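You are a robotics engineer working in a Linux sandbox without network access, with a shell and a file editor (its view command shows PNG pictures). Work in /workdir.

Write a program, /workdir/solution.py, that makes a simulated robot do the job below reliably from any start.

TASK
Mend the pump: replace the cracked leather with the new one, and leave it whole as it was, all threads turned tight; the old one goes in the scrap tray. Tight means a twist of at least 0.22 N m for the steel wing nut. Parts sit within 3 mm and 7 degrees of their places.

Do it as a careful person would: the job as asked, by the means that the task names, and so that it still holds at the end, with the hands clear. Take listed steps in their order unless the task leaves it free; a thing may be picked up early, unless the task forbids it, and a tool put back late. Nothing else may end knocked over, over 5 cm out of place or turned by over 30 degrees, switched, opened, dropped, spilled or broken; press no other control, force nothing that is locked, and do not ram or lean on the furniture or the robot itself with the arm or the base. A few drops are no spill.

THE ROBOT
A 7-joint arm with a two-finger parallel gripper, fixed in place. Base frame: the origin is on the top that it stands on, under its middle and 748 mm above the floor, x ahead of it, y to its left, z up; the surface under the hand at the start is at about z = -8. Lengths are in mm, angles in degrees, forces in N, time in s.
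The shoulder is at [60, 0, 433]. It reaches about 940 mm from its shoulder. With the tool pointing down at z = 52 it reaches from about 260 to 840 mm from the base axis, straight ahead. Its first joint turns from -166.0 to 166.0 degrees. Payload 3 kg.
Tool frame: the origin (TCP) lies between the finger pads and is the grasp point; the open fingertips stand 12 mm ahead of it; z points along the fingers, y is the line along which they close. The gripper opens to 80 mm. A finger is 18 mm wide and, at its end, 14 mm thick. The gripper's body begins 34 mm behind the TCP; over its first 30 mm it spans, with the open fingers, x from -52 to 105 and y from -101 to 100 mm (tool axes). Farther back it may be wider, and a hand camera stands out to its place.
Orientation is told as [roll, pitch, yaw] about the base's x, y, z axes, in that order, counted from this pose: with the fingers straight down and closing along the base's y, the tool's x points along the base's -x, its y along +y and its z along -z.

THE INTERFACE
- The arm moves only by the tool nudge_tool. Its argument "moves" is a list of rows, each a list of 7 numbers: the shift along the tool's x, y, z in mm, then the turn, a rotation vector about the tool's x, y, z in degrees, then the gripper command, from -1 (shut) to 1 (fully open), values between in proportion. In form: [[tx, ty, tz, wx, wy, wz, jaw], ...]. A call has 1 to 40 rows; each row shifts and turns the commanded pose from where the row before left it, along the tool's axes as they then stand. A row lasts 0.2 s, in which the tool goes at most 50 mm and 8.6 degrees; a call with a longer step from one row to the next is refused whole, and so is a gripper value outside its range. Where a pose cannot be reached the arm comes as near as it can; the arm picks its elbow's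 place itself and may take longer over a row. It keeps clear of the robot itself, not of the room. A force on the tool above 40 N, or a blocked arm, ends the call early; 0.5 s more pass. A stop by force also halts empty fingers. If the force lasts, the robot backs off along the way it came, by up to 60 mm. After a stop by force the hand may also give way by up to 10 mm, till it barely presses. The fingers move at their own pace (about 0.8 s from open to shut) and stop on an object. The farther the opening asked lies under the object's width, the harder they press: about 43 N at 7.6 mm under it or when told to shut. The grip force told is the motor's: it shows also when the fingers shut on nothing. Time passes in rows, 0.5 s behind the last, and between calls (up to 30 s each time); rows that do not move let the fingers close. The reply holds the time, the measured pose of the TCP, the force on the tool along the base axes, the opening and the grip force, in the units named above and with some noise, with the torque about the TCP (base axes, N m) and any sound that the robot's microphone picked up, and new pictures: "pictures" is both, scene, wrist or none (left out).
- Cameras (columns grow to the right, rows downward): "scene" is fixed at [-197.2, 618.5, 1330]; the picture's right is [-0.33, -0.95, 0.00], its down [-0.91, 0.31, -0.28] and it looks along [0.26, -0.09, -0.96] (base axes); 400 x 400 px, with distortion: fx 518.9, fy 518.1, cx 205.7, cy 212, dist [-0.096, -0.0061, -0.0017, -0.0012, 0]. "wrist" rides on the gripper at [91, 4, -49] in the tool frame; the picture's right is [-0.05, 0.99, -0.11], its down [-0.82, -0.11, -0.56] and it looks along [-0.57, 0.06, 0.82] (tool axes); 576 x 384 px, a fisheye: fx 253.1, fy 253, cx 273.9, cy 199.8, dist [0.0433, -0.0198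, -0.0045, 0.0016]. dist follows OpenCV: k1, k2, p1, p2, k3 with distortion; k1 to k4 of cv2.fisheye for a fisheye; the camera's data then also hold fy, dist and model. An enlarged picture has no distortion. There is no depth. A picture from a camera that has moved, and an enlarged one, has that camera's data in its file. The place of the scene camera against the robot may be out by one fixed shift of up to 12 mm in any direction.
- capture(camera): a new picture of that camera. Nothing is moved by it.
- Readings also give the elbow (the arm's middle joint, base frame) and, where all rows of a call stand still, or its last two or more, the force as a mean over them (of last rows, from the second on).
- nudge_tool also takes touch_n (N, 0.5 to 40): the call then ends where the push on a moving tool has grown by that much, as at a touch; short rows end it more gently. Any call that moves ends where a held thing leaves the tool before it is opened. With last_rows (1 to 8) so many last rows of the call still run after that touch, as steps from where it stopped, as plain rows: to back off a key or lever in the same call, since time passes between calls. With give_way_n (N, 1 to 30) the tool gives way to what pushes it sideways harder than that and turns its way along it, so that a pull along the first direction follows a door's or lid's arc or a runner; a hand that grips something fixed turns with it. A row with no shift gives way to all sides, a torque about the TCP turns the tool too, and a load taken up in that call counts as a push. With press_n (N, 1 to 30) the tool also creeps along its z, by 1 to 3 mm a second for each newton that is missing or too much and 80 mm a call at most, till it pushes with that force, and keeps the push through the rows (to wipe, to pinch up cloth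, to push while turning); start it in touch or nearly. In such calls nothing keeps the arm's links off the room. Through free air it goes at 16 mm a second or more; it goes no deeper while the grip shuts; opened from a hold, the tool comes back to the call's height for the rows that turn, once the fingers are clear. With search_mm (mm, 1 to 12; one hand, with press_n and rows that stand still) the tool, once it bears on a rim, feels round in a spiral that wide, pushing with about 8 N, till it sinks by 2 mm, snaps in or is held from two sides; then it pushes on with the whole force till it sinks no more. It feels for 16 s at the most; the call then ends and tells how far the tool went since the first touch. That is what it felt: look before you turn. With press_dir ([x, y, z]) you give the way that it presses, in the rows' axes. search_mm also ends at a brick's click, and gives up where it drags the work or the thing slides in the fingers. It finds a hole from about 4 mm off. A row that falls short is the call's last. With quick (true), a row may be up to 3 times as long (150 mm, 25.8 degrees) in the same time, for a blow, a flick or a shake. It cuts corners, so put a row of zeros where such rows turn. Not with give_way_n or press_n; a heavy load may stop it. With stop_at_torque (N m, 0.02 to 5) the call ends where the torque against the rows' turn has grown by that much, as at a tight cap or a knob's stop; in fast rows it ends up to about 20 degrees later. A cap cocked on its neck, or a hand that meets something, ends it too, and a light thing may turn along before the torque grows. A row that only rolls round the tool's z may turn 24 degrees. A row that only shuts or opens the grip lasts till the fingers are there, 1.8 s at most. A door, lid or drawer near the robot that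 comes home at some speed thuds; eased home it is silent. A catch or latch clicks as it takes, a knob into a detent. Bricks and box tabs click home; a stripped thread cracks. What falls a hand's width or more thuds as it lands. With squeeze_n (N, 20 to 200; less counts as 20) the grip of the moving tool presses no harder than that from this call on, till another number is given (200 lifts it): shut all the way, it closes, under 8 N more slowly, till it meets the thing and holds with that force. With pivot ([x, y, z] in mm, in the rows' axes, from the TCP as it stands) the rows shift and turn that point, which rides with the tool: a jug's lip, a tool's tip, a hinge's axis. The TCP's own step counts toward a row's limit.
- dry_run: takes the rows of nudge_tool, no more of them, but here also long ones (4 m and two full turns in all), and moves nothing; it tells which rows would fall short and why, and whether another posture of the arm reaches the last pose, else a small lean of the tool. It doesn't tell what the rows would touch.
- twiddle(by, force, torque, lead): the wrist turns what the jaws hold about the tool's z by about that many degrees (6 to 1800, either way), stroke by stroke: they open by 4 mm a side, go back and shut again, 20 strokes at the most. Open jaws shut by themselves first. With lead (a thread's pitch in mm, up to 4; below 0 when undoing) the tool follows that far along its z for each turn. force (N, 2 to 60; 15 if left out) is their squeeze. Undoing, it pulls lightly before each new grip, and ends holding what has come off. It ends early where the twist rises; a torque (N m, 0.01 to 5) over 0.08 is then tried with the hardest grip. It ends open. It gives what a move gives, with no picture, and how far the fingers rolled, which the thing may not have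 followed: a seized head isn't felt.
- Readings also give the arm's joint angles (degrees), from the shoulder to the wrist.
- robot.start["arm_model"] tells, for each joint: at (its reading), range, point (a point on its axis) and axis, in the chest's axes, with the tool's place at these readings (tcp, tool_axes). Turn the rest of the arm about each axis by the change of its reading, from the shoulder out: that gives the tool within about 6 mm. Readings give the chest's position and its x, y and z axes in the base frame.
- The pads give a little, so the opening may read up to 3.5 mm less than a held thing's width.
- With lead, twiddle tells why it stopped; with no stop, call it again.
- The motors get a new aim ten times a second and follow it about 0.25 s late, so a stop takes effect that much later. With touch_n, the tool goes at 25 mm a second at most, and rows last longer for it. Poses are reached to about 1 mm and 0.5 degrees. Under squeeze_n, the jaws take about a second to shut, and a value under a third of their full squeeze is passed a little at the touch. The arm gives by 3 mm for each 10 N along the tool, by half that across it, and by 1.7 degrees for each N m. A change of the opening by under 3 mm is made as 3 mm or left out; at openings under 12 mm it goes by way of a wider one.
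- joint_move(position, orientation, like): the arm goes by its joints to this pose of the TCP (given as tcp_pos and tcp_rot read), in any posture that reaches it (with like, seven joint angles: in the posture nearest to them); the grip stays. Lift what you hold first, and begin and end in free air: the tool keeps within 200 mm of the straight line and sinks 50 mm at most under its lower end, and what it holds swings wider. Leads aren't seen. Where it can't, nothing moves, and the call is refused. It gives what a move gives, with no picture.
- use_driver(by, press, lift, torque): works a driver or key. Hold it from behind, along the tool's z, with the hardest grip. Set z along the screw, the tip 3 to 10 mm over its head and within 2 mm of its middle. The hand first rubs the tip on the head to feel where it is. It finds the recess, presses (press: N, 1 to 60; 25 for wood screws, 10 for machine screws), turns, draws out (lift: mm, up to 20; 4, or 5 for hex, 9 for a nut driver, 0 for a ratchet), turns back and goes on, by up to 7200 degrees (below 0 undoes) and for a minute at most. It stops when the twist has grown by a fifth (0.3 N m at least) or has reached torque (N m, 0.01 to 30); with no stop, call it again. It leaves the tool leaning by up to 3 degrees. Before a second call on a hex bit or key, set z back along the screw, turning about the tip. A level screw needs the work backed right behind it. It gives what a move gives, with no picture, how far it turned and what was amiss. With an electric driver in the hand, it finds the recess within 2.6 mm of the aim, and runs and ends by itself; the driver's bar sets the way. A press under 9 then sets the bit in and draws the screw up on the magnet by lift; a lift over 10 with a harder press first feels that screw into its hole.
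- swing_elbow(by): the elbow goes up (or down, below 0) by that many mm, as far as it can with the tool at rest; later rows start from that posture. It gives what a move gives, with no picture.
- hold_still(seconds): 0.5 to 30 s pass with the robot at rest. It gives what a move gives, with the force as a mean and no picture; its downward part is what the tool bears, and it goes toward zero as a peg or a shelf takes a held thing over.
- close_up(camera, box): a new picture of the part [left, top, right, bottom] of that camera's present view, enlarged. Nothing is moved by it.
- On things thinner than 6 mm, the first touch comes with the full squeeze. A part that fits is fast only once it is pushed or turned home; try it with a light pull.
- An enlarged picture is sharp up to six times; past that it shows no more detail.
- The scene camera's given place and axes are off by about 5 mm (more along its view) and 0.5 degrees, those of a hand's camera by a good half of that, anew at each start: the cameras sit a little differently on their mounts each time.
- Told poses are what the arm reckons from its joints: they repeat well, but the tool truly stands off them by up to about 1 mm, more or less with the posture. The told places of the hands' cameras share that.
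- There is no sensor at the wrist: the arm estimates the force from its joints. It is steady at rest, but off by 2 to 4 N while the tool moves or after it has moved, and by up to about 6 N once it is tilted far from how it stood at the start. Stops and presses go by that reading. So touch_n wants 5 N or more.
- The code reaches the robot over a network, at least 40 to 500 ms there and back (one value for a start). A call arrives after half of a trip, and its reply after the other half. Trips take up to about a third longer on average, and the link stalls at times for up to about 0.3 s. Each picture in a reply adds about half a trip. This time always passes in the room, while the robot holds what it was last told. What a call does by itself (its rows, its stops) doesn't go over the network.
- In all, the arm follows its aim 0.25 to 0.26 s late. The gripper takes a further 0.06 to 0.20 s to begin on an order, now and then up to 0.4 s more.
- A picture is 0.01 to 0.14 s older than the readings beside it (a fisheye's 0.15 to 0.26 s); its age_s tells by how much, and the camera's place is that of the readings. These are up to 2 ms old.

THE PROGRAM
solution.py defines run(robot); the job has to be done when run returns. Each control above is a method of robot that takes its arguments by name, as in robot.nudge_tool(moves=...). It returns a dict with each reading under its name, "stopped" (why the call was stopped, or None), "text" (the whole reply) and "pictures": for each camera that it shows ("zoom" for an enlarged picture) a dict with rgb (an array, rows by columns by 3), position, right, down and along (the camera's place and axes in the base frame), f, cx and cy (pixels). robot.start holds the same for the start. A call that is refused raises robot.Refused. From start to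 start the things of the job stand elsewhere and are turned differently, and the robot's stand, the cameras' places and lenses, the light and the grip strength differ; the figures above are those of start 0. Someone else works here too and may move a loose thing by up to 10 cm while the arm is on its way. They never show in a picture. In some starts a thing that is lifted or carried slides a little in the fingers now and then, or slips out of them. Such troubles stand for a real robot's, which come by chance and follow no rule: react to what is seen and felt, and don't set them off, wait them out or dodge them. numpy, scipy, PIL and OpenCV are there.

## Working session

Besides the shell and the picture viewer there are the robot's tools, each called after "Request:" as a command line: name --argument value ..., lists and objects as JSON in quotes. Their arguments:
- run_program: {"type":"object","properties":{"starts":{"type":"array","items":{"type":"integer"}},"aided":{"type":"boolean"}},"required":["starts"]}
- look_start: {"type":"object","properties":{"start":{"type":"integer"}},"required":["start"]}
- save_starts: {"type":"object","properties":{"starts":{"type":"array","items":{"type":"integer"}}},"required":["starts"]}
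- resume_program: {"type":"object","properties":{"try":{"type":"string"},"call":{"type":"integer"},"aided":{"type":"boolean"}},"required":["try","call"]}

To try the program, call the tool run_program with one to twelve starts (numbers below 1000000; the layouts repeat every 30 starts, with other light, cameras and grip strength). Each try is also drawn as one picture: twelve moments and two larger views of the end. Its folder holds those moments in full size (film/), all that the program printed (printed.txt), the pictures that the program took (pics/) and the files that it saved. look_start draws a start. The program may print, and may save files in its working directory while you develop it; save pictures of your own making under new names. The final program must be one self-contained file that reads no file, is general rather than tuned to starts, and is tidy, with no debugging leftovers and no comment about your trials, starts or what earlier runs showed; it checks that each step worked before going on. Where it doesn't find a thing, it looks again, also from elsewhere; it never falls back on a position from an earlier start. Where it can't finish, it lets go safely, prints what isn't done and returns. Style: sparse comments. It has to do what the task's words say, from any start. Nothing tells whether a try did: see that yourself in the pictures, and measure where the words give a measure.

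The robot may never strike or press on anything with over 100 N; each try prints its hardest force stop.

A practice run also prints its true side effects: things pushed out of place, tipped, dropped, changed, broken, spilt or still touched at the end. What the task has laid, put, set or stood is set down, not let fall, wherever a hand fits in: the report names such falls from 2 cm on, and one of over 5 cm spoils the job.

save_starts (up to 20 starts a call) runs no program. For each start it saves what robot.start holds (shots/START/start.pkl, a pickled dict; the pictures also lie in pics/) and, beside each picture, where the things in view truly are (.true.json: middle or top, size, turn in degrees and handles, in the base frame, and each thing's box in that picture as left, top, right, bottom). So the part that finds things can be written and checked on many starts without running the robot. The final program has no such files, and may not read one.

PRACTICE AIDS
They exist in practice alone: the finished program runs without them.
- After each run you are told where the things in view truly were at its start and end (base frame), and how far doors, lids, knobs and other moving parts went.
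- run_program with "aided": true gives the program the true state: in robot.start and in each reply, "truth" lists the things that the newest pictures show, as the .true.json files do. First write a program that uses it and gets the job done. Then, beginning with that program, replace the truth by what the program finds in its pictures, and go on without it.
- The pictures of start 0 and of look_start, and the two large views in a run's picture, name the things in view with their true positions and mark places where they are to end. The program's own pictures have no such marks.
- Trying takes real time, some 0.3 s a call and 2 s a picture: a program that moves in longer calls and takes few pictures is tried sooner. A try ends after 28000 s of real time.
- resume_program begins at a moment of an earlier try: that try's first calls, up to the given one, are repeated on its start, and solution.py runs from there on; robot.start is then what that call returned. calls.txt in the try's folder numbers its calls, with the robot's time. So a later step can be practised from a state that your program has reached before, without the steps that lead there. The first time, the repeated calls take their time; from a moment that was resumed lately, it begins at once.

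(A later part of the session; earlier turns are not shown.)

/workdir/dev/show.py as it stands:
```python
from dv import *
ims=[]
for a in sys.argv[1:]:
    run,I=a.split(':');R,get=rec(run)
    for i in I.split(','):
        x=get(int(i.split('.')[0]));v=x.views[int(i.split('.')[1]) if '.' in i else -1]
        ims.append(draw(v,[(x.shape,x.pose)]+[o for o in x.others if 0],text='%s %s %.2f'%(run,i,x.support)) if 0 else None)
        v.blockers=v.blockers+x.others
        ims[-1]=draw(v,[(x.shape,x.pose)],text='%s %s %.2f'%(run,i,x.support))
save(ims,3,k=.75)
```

```bash
cd /workdir; cat > lg.sh <<'E'
#!/bin/bash
# lg.sh RUN FROM_PATTERN [N] [filter]
sed -n "/$2/,\$p" /workdir/runs/$1/log.txt | grep -E "${4:-.}" | head -${3:-60} | sed -E "s/^ +//; s/nudge //; s/, /,/g; s/'//g; s/ cpu [0-9.]+//; s/(\.[0-9]{2})[0-9]+/\1/g; s/ +/ /g; s/; the commanded pose is now the measured one//; s/the torque grew by the amount asked/TORQUE/" | cut -c1-${5:-190}
E
chmod +x lg.sh; ./lg.sh 023_start4 'survey' 200 'LOC|stopped|= [-0-9]|> (fit_part|undo|insert)' | head -130
```

```text
LOC 0 PUMP moved [-5.2 9.3 4.7] [6,9,12,15] sup 0.51 err [0.1 0.5 3.4] yaw 0.4 tilt 0.0/0
LOC 1 LEAFLET moved [-149.5 86.1 -0.1] [5,8,11,14] sup 0.57 err [-0.7 -0.7 0.2] yaw 0.1 tilt 0.0/0
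LOC 2 LEATHER moved [-330.4 419.2 -0.1] [5,8,11,14] sup 0.45 err [1.6 0.2 1.2] yaw -0.6 tilt 0.1/0
LOC 3 TRAY moved [ 0. 0.7 -0. ] [5,8,11,14] sup 0.42 err [ 0. -0.3 -0.8] yaw 0.2 tilt 0.0/0
> undo first wing nut
LOC 4 FOOT moved [-0.2 -0. -0. ] [24] sup 0.45 err [-0.4 0.5 0.6] yaw 0.3 tilt 0.1/0
LOC 5 NUT moved [-0.1 0.3 0.5] [25,27] sup 0.71 err [0.2 0.2 0.1] yaw 0.4 tilt 0.1/0
= -3.19e-11
LOC 6 FOOT moved [ 0.2 0.4 -0. ] [71] sup 0.49 err [-0.2 0.9 0.6] yaw 0.4 tilt 0.1/0
LOC 7 NUT moved [-0.1 -0.2 0.3] [72,74] sup 0.77 err [0.2 0.3 0.1] yaw -0.7 tilt 0.1/0
= 1430.60
LOC 8 NUT moved [-0.1 -0.1 0. ] [91] sup 0.72 err [0.1 0.2 0.2] yaw -0.3 tilt 0.1/0
LOC 9 FOOT moved [-0.4 -0.3 -0. ] [100] sup 0.52 err [-0.6 0.6 0.6] yaw 0.3 tilt 0.1/0
LOC 10 NUT moved [0.5 0.3 0.5] [101,103] sup 0.71 err [0.3 0.2 0.7] yaw 0.1 tilt 0.0/0
= 1824.82
LOC 11 NUT moved [-0.1 -0. 0. ] [116] sup 0.73 err [ 0.1 0.2 -0.2] yaw -0.6 tilt 0.1/0
LOC 12 FOOT moved [ 0.3 0.2 -0. ] [125] sup 0.52 err [-0.3 0.8 0.6] yaw 0.4 tilt 0.1/0
LOC 13 NUT moved [-0.1 0. 0.2] [126,128] sup 0.74 err [0.3 0.4 0.1] yaw -0.1 tilt 0.0/0
= 2009.01
LOC 14 NUT moved [-0.1 0.1 0. ] [141] sup 0.73 err [ 0.2 0.5 -0.5] yaw -0.5 tilt 0.1/0
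LOC 15 FOOT moved [ 0.1 0.3 -0. ] [150] sup 0.52 err [-0.2 1.1 0.6] yaw 0.3 tilt 0.1/0
LOC 16 NUT moved [ 0.1 -0.4 0.2] [151,153] sup 0.75 err [ 0.3 0.4 -0.3] yaw 0.0 tilt 0.0/0
= 2193.72
LOC 17 NUT moved [ 0.3 -0.2 -0. ] [166] sup 0.71 err [0.6 0.3 0.2] yaw -0.0 tilt 0.1/0
LOC 18 NUT held [ 0. 0. 14.8] [174] sup 0.66 err [0.8 1.3 0.2] yaw -0.4 tilt 0.2/0
LOC 19 NUT held [ 0.8 0. 14.3] [174] sup 0.68 err [0. 1.6 0.7] yaw -0.5 tilt 0.4/0
= -0.73
> undo second wing nut
LOC 20 FOOT moved [0.7 0.1 0. ] [183] sup 0.57 err [0.5 1.3 0.6] yaw 0.3 tilt 0.1/0
LOC 21 NUT moved [-0. -0.1 0.3] [184,186] sup 0.70 err [0.5 0.8 0. ] yaw 0.7 tilt 0.1/0
= -3.19e-11
# 218 10 {stop_at_torque: 0.45} t 412.9 [437.6,-311.7,160.5] [0.2,0.0,88.0] F [-1.9,-1.7,0.6] Tz 0.06 o 20.2 g 0.1 stopped in row 9: TORQUE
LOC 22 FOOT moved [-0.2 0.4 -0. ] [231] sup 0.53 err [0.3 1.6 0.6] yaw 0.6 tilt 0.1/0
LOC 23 NUT moved [-0.1 -0.4 0.3] [232,234] sup 0.74 err [0.4 1. 0.1] yaw -0.3 tilt 0.1/0
= 1430.66
LOC 24 NUT moved [ 0.3 -0.3 0. ] [251] sup 0.73 err [0.8 0.7 0.3] yaw -0.5 tilt 0.1/0
LOC 25 FOOT moved [ 0.1 -0.2 -0. ] [260] sup 0.55 err [0.4 1.4 0.6] yaw 0.4 tilt 0.1/0
LOC 26 NUT moved [-0.2 0.5 0.2] [261,263] sup 0.76 err [0.5 0.8 0.4] yaw -0.4 tilt 0.0/0
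= 1824.48
LOC 27 NUT moved [ 0.3 -0.3 0. ] [276] sup 0.76 err [ 0.8 0.6 -0.1] yaw -0.4 tilt 0.1/0
LOC 28 FOOT moved [0.2 0.1 0. ] [285] sup 0.52 err [0.6 1.5 0.6] yaw 0.5 tilt 0.1/0
LOC 29 NUT moved [-0.8 0.2 0.1] [286,288] sup 0.74 err [0.3 0.9 0.1] yaw -0.1 tilt 0.0/0
= 2009.43
LOC 30 NUT moved [ 0.2 -0.2 0. ] [301] sup 0.72 err [ 0.5 0.8 -0.4] yaw -0.3 tilt 0.1/0
LOC 31 FOOT moved [-0.4 -0. 0. ] [310] sup 0.51 err [0.2 1.4 0.6] yaw 0.6 tilt 0.1/0
LOC 32 NUT moved [0.4 0.2 0.5] [311,313] sup 0.71 err [0.5 0.9 0.1] yaw -0.4 tilt 0.0/0
= 2194.27
LOC 33 NUT moved [ 0.7 -0.1 0. ] [326] sup 0.75 err [1.2 0.8 0.3] yaw -0.8 tilt 0.1/0
LOC 34 NUT held [ 0. 0. 14.2] [334] sup 0.73 err [ 0.7 1.4 -0.1] yaw 0.0 tilt 0.1/0
LOC 35 NUT held [ 0.5 0. 13.8] [334] sup 0.72 err [0.1 1.5 0.3] yaw -0.0 tilt 0.4/0
= -0.68
LOC 36 HEAD moved [-0.2 -0.4 -0. ] [345] sup 0.60 err [ 0.3 0.9 -0.3] yaw 0.4 tilt 0.1/0
LOC 37 HEAD held [ 0. 0. 69.6] [352] sup 0.46 err [ 0.5 0.8 -0.2] yaw 0.5 tilt 0.3/1
LOC 38 HEAD held [ 0.9 -0.1 69. ] [352] sup 0.52 err [-0.3 0.7 0.4] yaw 0.4 tilt 0.4/1
= -0.72
LOC 39 BARREL moved [-0.7 -0.2 -0. ] [362] sup 0.69 err [-0.6 0.2 0. ] yaw 0.6 tilt 0.1/0
LOC 40 BARREL held [ 0. 0. 73.] [369] sup 0.73 err [0.5 1.2 0.1] yaw 0.4 tilt 0.2/0
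LOC 41 BARREL held [ 0.1 0. 73. ] [369] sup 0.74 err [0.4 1.3 0.1] yaw 0.4 tilt 0.1/0
= -0.62
LOC 42 LEATHER moved [-0.8 -0. -0. ] [379] sup 0.83 err [-0.7 0.4 0.6] yaw 0.6 tilt 0.1/0
LOC 43 TRAY moved [ 1. -0.2 -0. ] [385] sup 0.31 err [ 1. -0.5 -0.8] yaw -0.3 tilt 0.0/0
LOC 44 LEATHER held [-0. -0. 22.8] [387] sup 0.36 err [0.6 0.7 0.3] yaw -0.4 tilt 0.1/0
LOC 45 LEATHER held [-6. -0. 24.6] [387] sup 0.51 err [ 4.2 0.2 -1.7] yaw -1.0 tilt 11.8/0
= 1.19
> fit_part new leather 9.8
LOC 46 LEATHER moved [-1.2 -0. 0. ] [396] sup 0.76 err [0.4 0.2 1.2] yaw -0.6 tilt 0.1/0
LOC 47 LEATHER moved [-0.4 1.5 0. ] [400] sup 0.79 err [0. 1.7 1.2] yaw -0.6 tilt 0.1/0
> insert 9.9 0.0
LOC 48 FOOT moved [ 0.2 -0.3 -0. ] [405] sup 0.55 err [0.4 1.2 0.6] yaw 0.5 tilt 0.1/0
LOC 49 LEATHER held [-0. 0. 23.3] [408] sup 0.41 err [ 0.7 0.4 -0.2] yaw -0.4 tilt 0.2/0
LOC 50 LEATHER held [-5.3 0.2 24.8] [408] sup 0.47 err [-2.3 1.3 -1.9] yaw -1.0 tilt 11.5/0
LOC 51 FOOT moved [-0.1 0.2 -0. ] [408] sup 0.71 err [0.3 1.3 0.6] yaw 0.5 tilt 0.1/0
= -0.16
> fit_part barrel 5.8
LOC 52 BARREL moved [ 0.5 -0.5 -0. ] [419] sup 0.60 err [0.5 0.6 0.5] yaw -0.1 tilt 0.0/0
LOC 53 BARREL moved [-0.8 -0.7 -0. ] [423] sup 0.59 err [-0.3 -0.1 0.5] yaw -0.1 tilt 0.0/0
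> insert 5.9 0.0
LOC 54 FOOT moved [-0.8 -0.7 -0. ] [428] sup 0.57 err [-0.5 0.7 0.6] yaw 0.3 tilt 0.1/0
LOC 55 BARREL held [-0. -0. 72.7] [431] sup 0.55 err [-0.3 -1. 0.3] yaw 0.1 tilt 0.3/0
LOC 56 BARREL held [-1.4 -0.2 73. ] [431] sup 0.70 err [0. 0.1 0. ] yaw 0.1 tilt 0.2/0
LOC 57 FOOT moved [-0.3 0. -0. ] [431] sup 0.62 err [-0.8 0.7 0.6] yaw 0.2 tilt 0.1/0
= -0.23
> fit_part pumps head 23.3
LOC 58 HEAD moved [-1.1 -0.7 0. ] [439] sup 0.59 err [0.3 0.6 0.5] yaw 0.3 tilt 0.0/0
LOC 59 HEAD moved [-0.2 -0. -0. ] [443] sup 0.58 err [0.2 0.5 0.5] yaw 0.3 tilt 0.0/0
> insert 23.6 0.0
LOC 60 FOOT moved [0.7 0.1 0. ] [448] sup 0.51 err [-0.1 0.7 0.6] yaw 0.5 tilt 0.1/0
LOC 61 HEAD held [ 0. -0. 70.5] [451] sup 0.57 err [ 0.2 1.1 -0.4] yaw -0.1 tilt 0.1/0
LOC 62 HEAD held [ 0.4 -0.3 70.2] [451] sup 0.60 err [-0.1 0.9 -0.3] yaw -0.4 tilt 0.1/0
LOC 63 FOOT moved [0. 0.1 0. ] [451] sup 0.45 err [-0.1 0.9 0.6] yaw 0.4 tilt 0.1/0
= -0.45
> fit_part first wing nut 13.3 6.4
LOC 64 NUT moved [-0.8 -0.7 -0. ] [459] sup 0.64 err [0.5 0.6 0.2] yaw -0.4 tilt 0.0/0
LOC 65 NUT moved [-0.8 0.5 -0. ] [463] sup 0.71 err [-0.3 1.2 0.2] yaw -0.6 tilt 0.0/0
> insert 13.4 6.5
LOC 66 FOOT moved [-0.5 -0. -0. ] [468] sup 0.53 err [-0.6 0.9 0.6] yaw 0.4 tilt 0.1/0
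LOC 67 NUT held [ 0. 0. 15.] [471] sup 0.65 err [0.3 1. 0.1] yaw 0.3 tilt 0.3/0
LOC 68 NUT held [-2.7 0.2 16.2] [471] sup 0.67 err [-1.5 2.9 -1.1] yaw 0.1 tilt 0.2/0
LOC 69 FOOT moved [-1.6 -1.6 0. ] [471] sup 0.00 err [-2.3 -0.8 0.6] yaw 0.4 tilt 0.1/0
= 2.53
LOC 70 NUT held [-0. -0. 15.7] [479] sup 0.59 err [ 0. 1.1 -0.4] yaw -1.1 tilt 0.2/0
LOC 71 NUT held [-3. -0. 17.1] [479] sup 0.61 err [-1.6 3.6 -1.8] yaw -1.2 tilt 0.4/0
LOC 72 FOOT moved [-1.6 -1.6 0. ] [479] sup 0.00 err [-1.3 -0.8 0.6] yaw 0.4 tilt 0.1/0
= 2.72
LOC 73 NUT held [ 0. -0. 16.3] [485] sup 0.56 err [ 0.1 0.4 -0.3] yaw -3.4 tilt 0.2/0
LOC 74 NUT held [-2.5 -0.2 17.5] [485] sup 0.61 err [-0.9 2.3 -1.5] yaw -2.7 tilt 1.8/0
LOC 75 FOOT moved [-1.6 -1.6 0. ] [485] sup 0.00 err [-1.3 -0.8 0.6] yaw -0.6 tilt 0.1/0
= 2.57
LOC 76 NUT held [ 0. 0. 16.5] [493] sup 0.27 err [-0.3 -0.3 0.4] yaw -18.5 tilt 0.2/0
LOC 77 NUT held [-4.2 -0.1 19.2] [493] sup 0.34 err [-2.5 3.2 -2.2] yaw -18.1 tilt 0.9/0
LOC 78 FOOT moved [-1.6 -1.6 0. ] [493] sup 0.00 err [-1.3 -0.8 0.6] yaw -0.6 tilt 0.1/0
= 6.27
LOC 79 NUT held [ 0. -0. 16.9] [499] sup 0.39 err [-0.2 0.5 0.6] yaw -18.6 tilt 0.3/0
LOC 80 NUT held [-4.2 -0.1 18.4] [499] sup 0.37 err [-1.9 3.2 -0.9] yaw -18.9 tilt 4.9/0
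LOC 81 FOOT moved [-1.6 -1.6 0. ] [499] sup 0.00 err [-1.3 -0.8 0.6] yaw -0.6 tilt 0.1/0
= 3.08
LOC 82 NUT held [ 0. -0. 18.2] [507] sup 0.39 err [ 0.1 0.4 -0.7] yaw -20.7 tilt 0.1/0
LOC 83 NUT held [-4.8 0.1 20.8] [507] sup 0.41 err [-2.7 4.3 -3.3] yaw -21.1 tilt 0.6/0
LOC 84 FOOT moved [-1.6 -1.6 0. ] [507] sup 0.00 err [-1.3 -0.8 0.6] yaw -0.6 tilt 0.1/0
= 5.49
LOC 85 NUT held [-0. -0. 18.1] [513] sup 0.34 err [-0.4 0.8 -0.1] yaw -22.2 tilt 0.1/1
LOC 86 NUT held [-5.2 0.2 21.1] [513] sup 0.35 err [-3.6 4.7 -3.1] yaw -21.2 tilt 0.7/1
LOC 87 FOOT moved [-1.6 -1.6 0. ] [513] sup 0.00 err [-1.3 -0.8 0.6] yaw -0.6 tilt 0.1/0
= 6.72
```

```bash
cd /workdir && ./lg.sh 023_start4 'LOC 65' 34 '#'; ./lg.sh 023_start4 'LOC 8 ' 6 '#'; for s in 0 9 10; do grep -c "lift 4 6" runs/023_start$s/log.txt; grep "stopped in" runs/023_start$s/log.txt | cut -c1-150; done; cd dev; python3 show.py 023_start4:45,49,55,67,76,66
```

```text
# 464 1 t 824.1 [509.7,-170.0,75.3] [-0.2,-0.1,-17.2] F [-2.6,-2.7,1.1] Tz 0.2 o 29.1 g 0.1
# 465 2 {touch_n: 8} t 827.5 [509.1,-170.1,10.1] [0.1,0.0,-17.6] F [-0.8,-1.5,2.6] Tz 0.34 o 29.1 g 0.0
# 466 1 {squeeze_n: 60} t 828.6 [509.1,-170.2,10.2] [0.1,0.0,-17.6] F [-0.8,-1.7,2.6] Tz 0.35 o 17.4 g 27.6
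# 467 21 t 833.8 [361.9,-220.7,190.1] [0.3,0.1,129.2] F [-2.2,-2.0,0.3] Tz 0.02 o 17.4 g 26.6
# 469 1 t 835.4 [362.0,-220.6,190.0] [0.3,0.1,129.1] F [-2.1,-2.0,0.4] Tz 0.02 o 17.4 g 26.7
# 470 1 {touch_n: 8} t 837.1 [361.6,-220.0,163.7] [-0.1,0.3,129.2] F [-1.2,-1.2,4.1] Tz 0.12 o 17.4 g 26.7
# 472 1 t 838.6 [361.7,-220.1,163.2] [-0.1,0.3,124.2] F [-0.9,-1.5,2.4] Tz 0.13 o 17.4 g 26.8
# 473 1 t 839.6 [362.8,-221.1,162.9] [-0.1,0.3,124.2] F [-2.4,-1.4,3.5] Tz 0.18 o 17.4 g 27.0
# 474 1 t 840.5 [361.2,-221.0,162.7] [0.0,-0.3,124.2] F [-2.1,-2.8,-1.0] Tz 0.17 o 17.4 g 27.2
# 475 12 {touch_n: 6} t 842.8 [362.0,-220.5,155.5] [0.0,-0.2,124.2] F [0.0,-3.7,3.6] Tz 0.29 o 17.4 g 26.7 touch
# 476 2 t 844.0 [361.6,-220.6,165.4] [0.0,-0.2,124.2] F [-1.0,-1.5,0.2] Tz 0.14 o 17.4 g 27.0
# 477 1 t 845.0 [361.7,-220.6,165.1] [0.0,-0.2,124.2] F [-1.1,-1.4,0.3] Tz 0.14 o 17.4 g 26.9
# 478 1 {touch_n: 8} t 845.9 [361.8,-221.1,164.9] [0.0,-0.2,124.2] F [-1.3,-1.1,0.5] Tz 0.08 o 17.4 g 26.8
# 480 1 t 847.5 [362.1,-220.9,164.1] [0.3,0.2,123.7] F [-1.8,-0.7,3.0] Tz 0.14 o 17.4 g 27.5
# 481 12 {touch_n: 6} t 849.9 [362.0,-220.8,156.4] [0.3,0.2,123.7] F [-0.7,-1.9,2.3] Tz 0.24 o 17.1 g 27.1 touch
# 482 2 t 851.0 [361.8,-220.6,165.4] [0.3,0.2,123.7] F [-0.3,-1.9,0.5] Tz 0.17 o 17.1 g 26.8
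# 483 1 t 851.9 [362.1,-220.7,165.1] [-0.2,0.1,123.8] F [-0.4,-2.5,-0.4] Tz 0.13 o 17.1 g 26.8
# 484 1 {touch_n: 8} t 852.9 [362.1,-220.7,165.1] [-0.2,0.1,123.8] F [-0.4,-2.4,-0.4] Tz 0.15 o 17.1 g 27.2
# 486 1 t 854.4 [363.1,-221.3,164.8] [-0.2,0.1,121.8] F [-1.6,-1.6,-0.2] Tz 0.04 o 17.1 g 26.9
# 487 1 t 855.3 [363.3,-220.5,163.5] [-0.2,0.1,121.8] F [-3.0,-2.0,1.4] Tz 0.03 o 17.1 g 26.7
# 488 1 t 856.2 [363.0,-220.3,164.6] [-0.2,0.1,121.8] F [-2.2,-1.2,2.0] Tz 0.04 o 17.1 g 27.3
# 489 12 {touch_n: 6} t 858.5 [362.3,-221.6,156.8] [-0.2,0.0,121.8] F [-3.2,-2.3,1.2] Tz 0.09 o 16.5 g 27.0 touch
# 490 2 t 859.7 [363.2,-221.1,168.0] [0.1,0.2,121.3] F [-2.5,-0.9,2.2] Tz 0.31 o 16.5 g 26.8
# 491 1 t 860.7 [362.1,-221.0,167.4] [0.1,0.2,121.8] F [-0.7,-3.3,1.5] Tz 0.26 o 16.5 g 27.1
# 492 1 {touch_n: 8} t 861.7 [361.9,-220.0,166.2] [-0.2,-0.3,121.8] F [-0.3,-2.6,1.1] Tz 0.26 o 16.5 g 26.3
# 494 1 t 863.2 [362.1,-220.0,164.2] [0.1,0.2,121.8] F [-1.0,-3.0,0.6] Tz 0.1 o 16.5 g 27.0
# 495 12 {touch_n: 6} t 865.1 [362.1,-220.3,160.5] [0.1,0.2,121.8] F [-1.5,-1.0,2.5] Tz 0.08 o 16.5 g 26.7 touch
# 496 2 t 866.2 [361.9,-219.4,166.3] [0.1,0.1,121.8] F [-0.9,-1.4,0.6] Tz 0.08 o 16.5 g 26.9
# 497 1 t 867.2 [362.0,-220.2,166.1] [0.1,0.1,121.8] F [-3.9,-0.5,1.3] Tz 0.06 o 16.5 g 26.9
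# 498 1 {touch_n: 8} t 868.1 [362.0,-220.9,166.7] [0.1,0.1,121.8] F [-1.8,-0.7,1.5] Tz 0.16 o 16.5 g 26.9
# 500 1 t 869.8 [361.0,-220.8,164.6] [-0.1,-0.1,124.9] F [-1.3,-2.4,1.3] Tz 0.19 o 16.5 g 27.2
# 501 1 t 870.7 [361.1,-219.6,165.7] [-0.1,-0.1,124.9] F [-1.8,-3.5,0.8] Tz 0.26 o 16.5 g 26.9
# 502 1 t 871.7 [361.7,-220.0,164.1] [-0.1,-0.1,124.9] F [-2.6,-1.9,1.3] Tz 0.28 o 16.5 g 27.7
# 503 12 {touch_n: 6} t 874.1 [361.9,-220.8,158.0] [-0.1,-0.1,124.9] F [-2.4,-3.5,3.5] Tz 0.21 o 16.2 g 26.9 touch
# 92 1 t 191.4 [361.6,-221.4,197.2] [-0.1,0.1,144.8] F [-1.7,-0.1,0.6] Tz -0.01 o 29.1 g 0.0
# 93 1 {touch_n: 8} t 194.1 [362.1,-220.6,152.6] [-0.1,0.0,144.4] F [-1.6,-2.5,1.3] Tz 0.18 o 29.1 g 0.1
# 94 1 {squeeze_n: 60} t 195.2 [362.2,-220.2,152.6] [-0.1,0.0,144.4] F [-1.3,0.2,1.6] Tz 0.21 o 17.4 g 26.9
# 95 4 {touch_n: 6} t 196.5 [362.2,-220.2,152.6] [-0.1,0.0,144.4] F [-1.9,-0.2,1.9] Tz 0.2 o 17.4 g 27.4 touch
# 96 1 t 197.6 [362.2,-220.2,152.6] [-0.1,0.0,144.4] F [-1.9,-1.0,1.3] Tz 0.2 o 29.4 g 0.1
# 97 3 t 198.9 [362.1,-221.0,197.2] [-0.1,0.1,144.4] F [0.6,-1.8,-1.5] Tz 0.1 o 29.4 g 0.0
4
4
4
```

View /workdir/v/a.png

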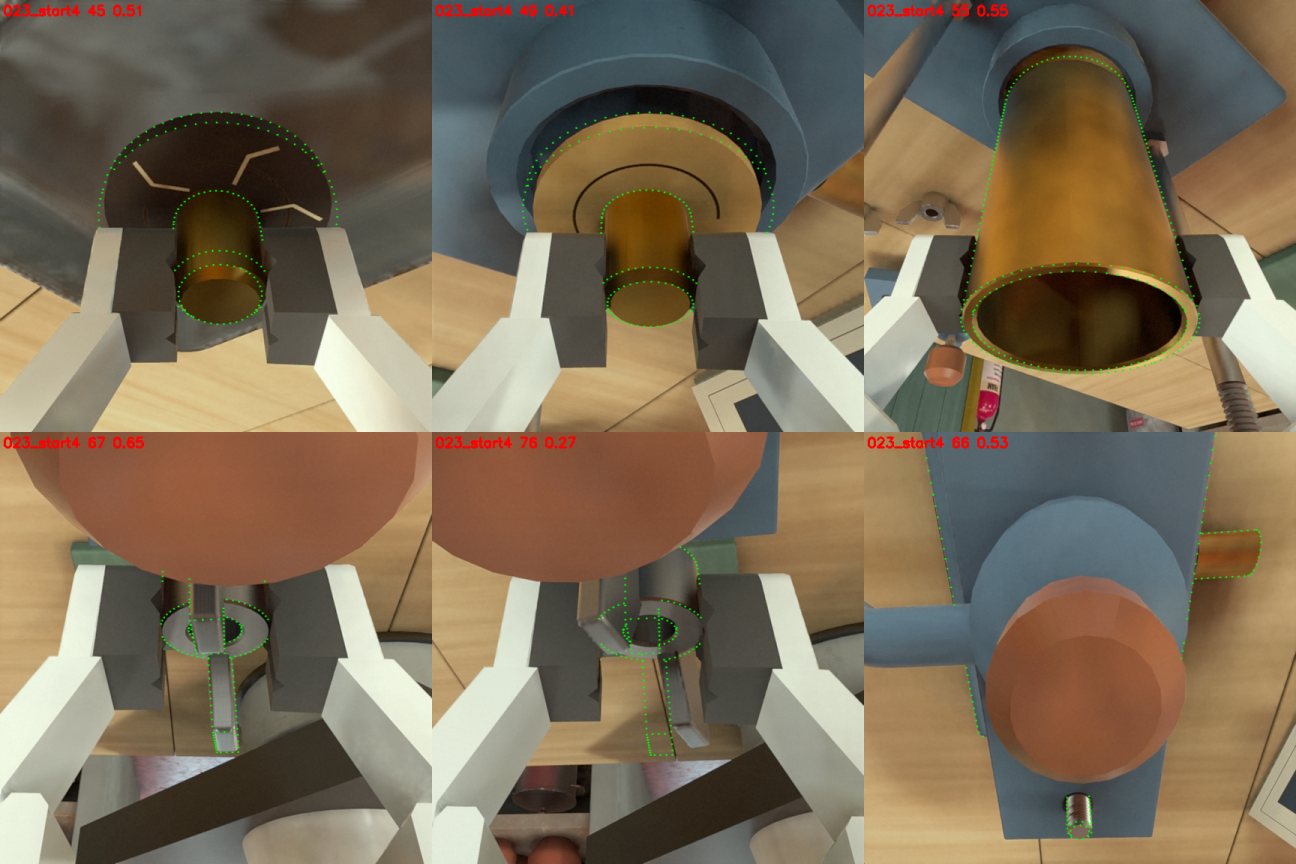

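```bash
cd /workdir && wc -l src/*.py && cat src/10_head.py src/20_shape.py src/30_parts.py
```

```text
   79 src/10_head.py
  137 src/20_shape.py
   86 src/30_parts.py
  108 src/40_view.py
  166 src/50_fit.py
  161 src/60_arm.py
   51 src/70_eyes.py
   64 src/75_bench.py
  220 src/80_worker.py
  187 src/90_job.py
 1259 total
"""Replaces the leather of a hand pump: takes the pump apart, swaps the leather and builds it up again."""
import functools
import itertools

import cv2
import numpy as np
from scipy.ndimage import maximum_filter1d, uniform_filter1d
from scipy.optimize import least_squares
from scipy.spatial.transform import Rotation

UP = np.array([0.0, 0.0, 1.0])
CELL = 5.0


def wrap(angle, period=360.0):
    return (angle + period / 2) % period - period / 2


def turn(vector):
    return Rotation.from_rotvec(vector, degrees=True).as_matrix()


def turn_of(matrix):
    return Rotation.from_matrix(matrix).as_rotvec(degrees=True)


def rz(angle):
    c, s = np.cos(np.radians(angle)), np.sin(np.radians(angle))
    return np.array([[c, -s, 0.0], [s, c, 0.0], [0.0, 0.0, 1.0]])


def unit(v):
    return v / (np.linalg.norm(v, axis=-1, keepdims=True) + 1e-12)


def norm(v):
    return float(np.linalg.norm(v))


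def heading(v):
    return float(np.degrees(np.arctan2(v[1], v[0])))


def at_height(p, z):
    return np.array([p[0], p[1], z], float)


class Pose:
    """Place, orientation and scale of a thing."""

    def __init__(self, p, R=None, s=1.0):
        self.p = np.array(p, float)
        self.R = np.eye(3) if R is None else R
        self.s = s

    def __call__(self, points):
        return self.s * np.asarray(points, float) @ self.R.T + self.p

    def __matmul__(self, other):
        return Pose(self(other.p), self.R @ other.R, self.s * other.s)

    def inverse(self):
        return Pose(-self.R.T @ self.p / self.s, self.R.T, 1 / self.s)

    def moved(self, shift=(0, 0, 0), spin=(0, 0, 0), grow=0.0):
        return Pose(self.p + shift, turn(spin) @ self.R, self.s * (1 + grow))

    @property
    def yaw(self):
        return heading(self.R[:, 0])

    @property
    def tilt(self):
        return float(np.degrees(np.arccos(np.clip(self.R[2, 2], -1, 1))))


ORIGIN = Pose([0, 0, 0])


# ---------------------------------------------------------------- shapes

class Solid:
    """A convex body lofted through rings of corners, with points along its edges."""

    def __init__(self, rings, spacing=3.0, cavities=(), drawn=True):
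        v = np.array(rings, float)
        beside = np.roll(v, -1, 1)
        self.middle = v.mean((0, 1))
        self.radius = np.linalg.norm(v - self.middle, axis=2).max()
        self.corners = v.reshape(-1, 3)
        self.cavities = cavities
        walls = unit(np.cross(beside[1:] - v[:-1], v[1:] - beside[:-1]))
        walls *= np.sign(np.sum(walls * (v[:-1] - self.middle), 2))[..., None]
        caps = unit(np.cross(v, beside).sum(1))[[0, -1]]
        caps *= np.sign(np.sum(caps * (v[[0, -1], 0] - self.middle), 1))[:, None]
        self.normals = np.vstack([walls.reshape(-1, 3), caps])
        self.offsets = np.sum(self.normals * np.vstack([v[:-1].reshape(-1, 3), v[[0, -1], 0]]), 1)
        self._loft = v, beside, walls, caps, spacing
        self.edges = [self.edge_points(1), *[cavity.edge_points(-1) for cavity in cavities]] if drawn else []

    def edge_points(self, side):
        """Rows of place, direction and the normals of the two faces that meet there."""
        v, beside, walls, caps, spacing = self._loft
        walls = side * walls
        ends = np.broadcast_to(caps[:, None], (2, v.shape[1], 3))
        faces = np.concatenate([ends[:1], walls, ends[1:]])
        around = np.stack([v, beside, faces[:-1], faces[1:]], 2).reshape(-1, 4, 3)
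        along = np.stack([v[:-1], v[1:], walls, np.roll(walls, 1, 1)], 2).transpose(1, 0, 2, 3).reshape(-1, 4, 3)
        edges = np.vstack([around, along])
        length = np.linalg.norm(edges[:, 1] - edges[:, 0], axis=1)
        total = np.cumsum(length)
        marks = np.arange(0.47 * spacing, total[-1], spacing)
        index = np.searchsorted(total, marks)
        share = 1 - (total[index] - marks) / length[index]
        points = edges[index]
        run = points[:, 1] - points[:, 0]
        points[:, 0] += share[:, None] * run
        points[:, 1] = unit(run)
        return points

    def span(self, points, ways, inset):
        slope = ways @ self.normals.T
        slope[np.abs(slope) < 1e-9] = 1e-9
        t = (self.offsets - inset - points @ self.normals.T) / slope
        return np.where(slope < 0, t, 0).max(1).clip(0), np.where(slope > 0, t, 1e6).min(1)

    def hides(self, points, ways, inset=0.15):
        to_middle = self.middle - points
        ahead = np.sum(to_middle * ways, 1).clip(0)
        near = np.flatnonzero(np.sum(to_middle ** 2, 1) - ahead ** 2 < (self.radius - min(inset, 0)) ** 2)
        hidden = np.zeros(len(points), bool)
        if len(near):
            enter, leave = self.span(points[near], ways[near], inset)
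            depth = leave - enter
            for cavity in self.cavities:
                a, b = cavity.span(points[near], ways[near], -abs(inset) - 0.05)
                depth -= (np.minimum(b, leave) - np.maximum(a, enter)).clip(0)
            hidden[near] = depth > 0.02
        return hidden


class Shape:
    def __init__(self, *solids):
        self.solids = solids
        edges = np.vstack([e for solid in solids for e in solid.edges] or [np.zeros((0, 4, 3))])
        self.points, self.ways, self.face_a, self.face_b = edges.transpose(1, 0, 2)
        self.crease = np.sum(self.face_a * self.face_b, 1) < 0.83
        self.corners = np.vstack([solid.corners for solid in solids])
        self.middle = (self.corners.min(0) + self.corners.max(0)) / 2
        self.radius = np.linalg.norm(self.corners - self.middle, axis=1).max()
        probes = np.vstack([self.corners, *[solid.edge_points(1)[:, 0] for solid in solids]])
        self.probes = probes[np.unique(probes // np.clip(self.radius / 12, 4, 15), axis=0, return_index=True)[1]]

    def hides(self, pose, points, eye, inset=0.15):
        back = pose.inverse()
        points = back(points)
        ways = unit(back(eye) - points)
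        hidden = np.zeros(len(points), bool)
        for solid in self.solids:
            hidden |= solid.hides(points, ways, inset)
        return hidden

    def distance(self, pose, points, least):
        """A lower bound of how near the points come to the shape, if that is nearer than least."""
        points = pose.inverse()(points)
        for solid in self.solids:
            near = points[np.linalg.norm(points - solid.middle, axis=1) < solid.radius + least / pose.s]
            if len(near):
                least = min(least, pose.s * (near @ solid.normals.T - solid.offsets).max(1).min())
        return least

    def visible(self, pose, eye, others=(), most=100000):
        """Indices of the edge points that show from the eye: outlines and creases."""
        sight = unit(pose.inverse()(eye) - self.points)
        a, b = np.sum(sight * self.face_a, 1), np.sum(sight * self.face_b, 1)
        index = np.flatnonzero(((a > 0) != (b > 0)) | (self.crease & (np.minimum(a, b) > 0.12)))
        if len(index) > most:
            index = index[np.linspace(0, len(index) - 1, most).astype(int)]
        index = index[~self.hides(pose, pose(self.points[index]), eye)]
        for shape, place in others:
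            index = index[~shape.hides(place, pose(self.points[index]), eye)]
        return index


def lathe(profile, centre=(0, 0), sides=40, **options):
    a = np.arange(sides) * 2 * np.pi / sides
    rings = [np.stack([centre[0] + r * np.cos(a), centre[1] + r * np.sin(a), np.full(sides, z)], 1)
             for r, z in profile]
    return Solid(rings, **options)


def box_ring(x, y, z):
    return [(x[0], y[0], z), (x[1], y[0], z), (x[1], y[1], z), (x[0], y[1], z)]


def block(x, y, z, **options):
    return Solid([box_ring(x, y, level) for level in z], **options)


def rod(start, end, radius, **options):
    """A round bar in the plane x = 0, between two (y, z) points."""
    start, end = np.array([0, *start], float), np.array([0, *end], float)
    across = np.cross(unit(end - start), [1, 0, 0])
    a = np.arange(16)[:, None] * np.pi / 8
    ring = radius * (np.cos(a) * [1, 0, 0] + np.sin(a) * across)
    return Solid([start + ring, end + ring], **options)


def rounded_ring(half_x, half_y, radius, z):
    ring = []
    for quarter, (sx, sy) in enumerate([(1, 1), (-1, 1), (-1, -1), (1, -1)]):
        for a in np.radians(90 * quarter + np.linspace(0, 90, 5)):
            ring.append((sx * (half_x - radius) + radius * np.cos(a), sy * (half_y - radius) + radius * np.sin(a), z))
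    return ring


# ---------------------------------------------------------------- the things
# Nominal sizes; the real ones are measured as a scale. Each part has its origin under its axis.

STUD_X, STUD_TOP, SOCKET_TOP = 58.0, 147.3, 49.8
LEATHER_SEAT, BARREL_SEAT, HEAD_SEAT, NUT_SEAT, KNOB_TOP = 40.0, 44.0, 110.0, 134.0, 188.0


def foot_solids():
    rim = [(5.6 * (1 - np.sin(a)), 5.6 * (1 - np.cos(a))) for a in np.radians([10, 30, 60, 90])]
    rim += [(inset, 26.2 - z) for inset, z in rim[::-1]]
    socket = lathe([(25.5, LEATHER_SEAT), (25.5, 47.9)])
    chamfer = lathe([(25.5, 47.9), (27.6, SOCKET_TOP)])
    solids = [Solid([rounded_ring(90 - inset, 60 - inset, 5.6 - inset, z) for inset, z in rim], 4),
              lathe([(34, 26.2), (34, SOCKET_TOP)], sides=28, cavities=(socket, chamfer)),
              rod((50, 14.3), (87.9, 14.3), 9.4)]
    for x in (-STUD_X, STUD_X):
        solids.append(lathe([(3.83, 26.2), (3.83, STUD_TOP - 0.85), (3, STUD_TOP)], (x, 0), 16, spacing=2))
        solids.append(lathe([(8.9, 26.2), (8.9, 33)], (x, 0), 6))
    return solids


def barrel_solids(z=0.0):
    return [lathe([(25, z), (25, z + 80)], spacing=2, cavities=[lathe([(22.6, z), (22.6, z + 80)], spacing=2)])]


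def head_solids(z=0.0):
    holes = [lathe([(4.9, z + 14), (4.9, z + 23.5)], (x, 0), 16, spacing=1) for x in (-STUD_X, STUD_X)]
    spout = [(-15, z + 33.8), (-42.3, z + 33.9), (-52, z + 28.9), (-57.9, z + 17.3)]
    return [block((-74, 74), (-26.9, 26.9), (z + 14, z + 23.5), spacing=2, cavities=holes),
            lathe([(18.55, z), (20, z + 4), (20, z + 14)], sides=28),
            lathe([(23.1, z + 23.5), (23.1, z + 39.8), (5.55, z + 52)], sides=28),
            lathe([(4, z + 50), (4, z + 60)], sides=12),
            lathe([(10.4, z + 57.9), (14, z + 61.1), (14, z + 73.9), (9.95, z + 78)], sides=28, spacing=2),
            *[rod(a, b, 6.55) for a, b in zip(spout, spout[1:])]]


def nut_solids():
    wing = [(7, 2.2), (13.8, 4.2), (20.9, 13.1), (20.7, 22), (12.4, 22), (7, 11.6)]
    hole = lathe([(4.35, 0), (4.35, 11.6)], sides=20, spacing=1)
    return [lathe([(9.04, 0), (9.04, 11.6)], sides=28, spacing=1, cavities=[hole]),
            *[Solid([[(side * r, y, z) for r, z in wing] for y in (-1.87, 1.87)], 1) for side in (-1, 1)]]


def tray_shape(half_x, half_y):
    def rings(*levels):
        return [rounded_ring(half_x - inset, half_y - inset, 13 - inset, z) for inset, z in levels]

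    return Shape(Solid(rings((3, 0), (0.5, 4), (0, 28)), cavities=[Solid(rings((12, 4), (6, 6.5), (3.5, 11), (3, 28)))]))


@functools.lru_cache(None)
def finger_shape(opening):
    solids = []
    for side in (-1, 1):
        y = side * (opening / 2 + np.array([(0, 9.45), (9.45, 14.45), (8.05, 15.6), (16.5, 24.4), (13, 26.5)]))
        solids += [block((-8.5, 8.5), y[0], (-5.75, 9.85), spacing=1),
                   block((-8.5, 8.5), y[1], (-5.75, 9.85), spacing=1),
                   Solid([box_ring((-8.85, 8.85), y[2], -5.75), box_ring((-10.4, 10.4), y[3], -21)], 1.5),
                   block((-10.7, 10.7), y[4], (-38, -20), drawn=False)]
    return Shape(*solids)


def wrist_shape(camera):
    """The hand with its camera and the arm's last link."""
    housing = Solid([camera(box_ring((-20, 20), (-16.5, 16.5), z)) for z in (-36, 0)])
    return Shape(*HAND.solids, housing, block((20, 100), (-18, 18), (-115, -65)), lathe([(46, -105), (46, -260)], sides=12))


FOOT = Shape(*foot_solids())
BARREL = Shape(*barrel_solids())
HEAD = Shape(*head_solids())
NUT = Shape(*nut_solids())
PUMP = Shape(*foot_solids(), *barrel_solids(BARREL_SEAT), *head_solids(HEAD_SEAT))
WEIGHT = Shape(lathe([(9, 4), (9, 20.4), (7.4, 22)], sides=28, spacing=1.2))
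LEATHER = Shape(lathe([(25, 0), (25, 4)], spacing=2), *WEIGHT.solids)
PIPES = Shape(FOOT.solids[2], *PUMP.solids[-3:])
TRAY = tray_shape(65.5, 55.5)
LEAFLET = Shape(Solid([box_ring((-210, 210), (-96, -93), 1), box_ring((-210, 210), (40, 43), 264)], 8),
                Solid([box_ring((-150, 150), (-92, 97), 0), box_ring((-150, 150), (42, 45), 255)], drawn=False))
HAND = Shape(Solid([box_ring((-19, 19), (-100, 100), -34), box_ring((-31, 31), (-102, 102), -100)], 14),
             block((-52, -20), (-20, 20), (-85, -45), spacing=14))
STAND = Shape(block((-200, 146), (-130, 218), (66, 100), drawn=False),
              lathe([(95, 100), (95, 520)], (45, 0), 12, drawn=False),
              lathe([(38, 100), (38, 900)], (-160, 180), 12, drawn=False))
```

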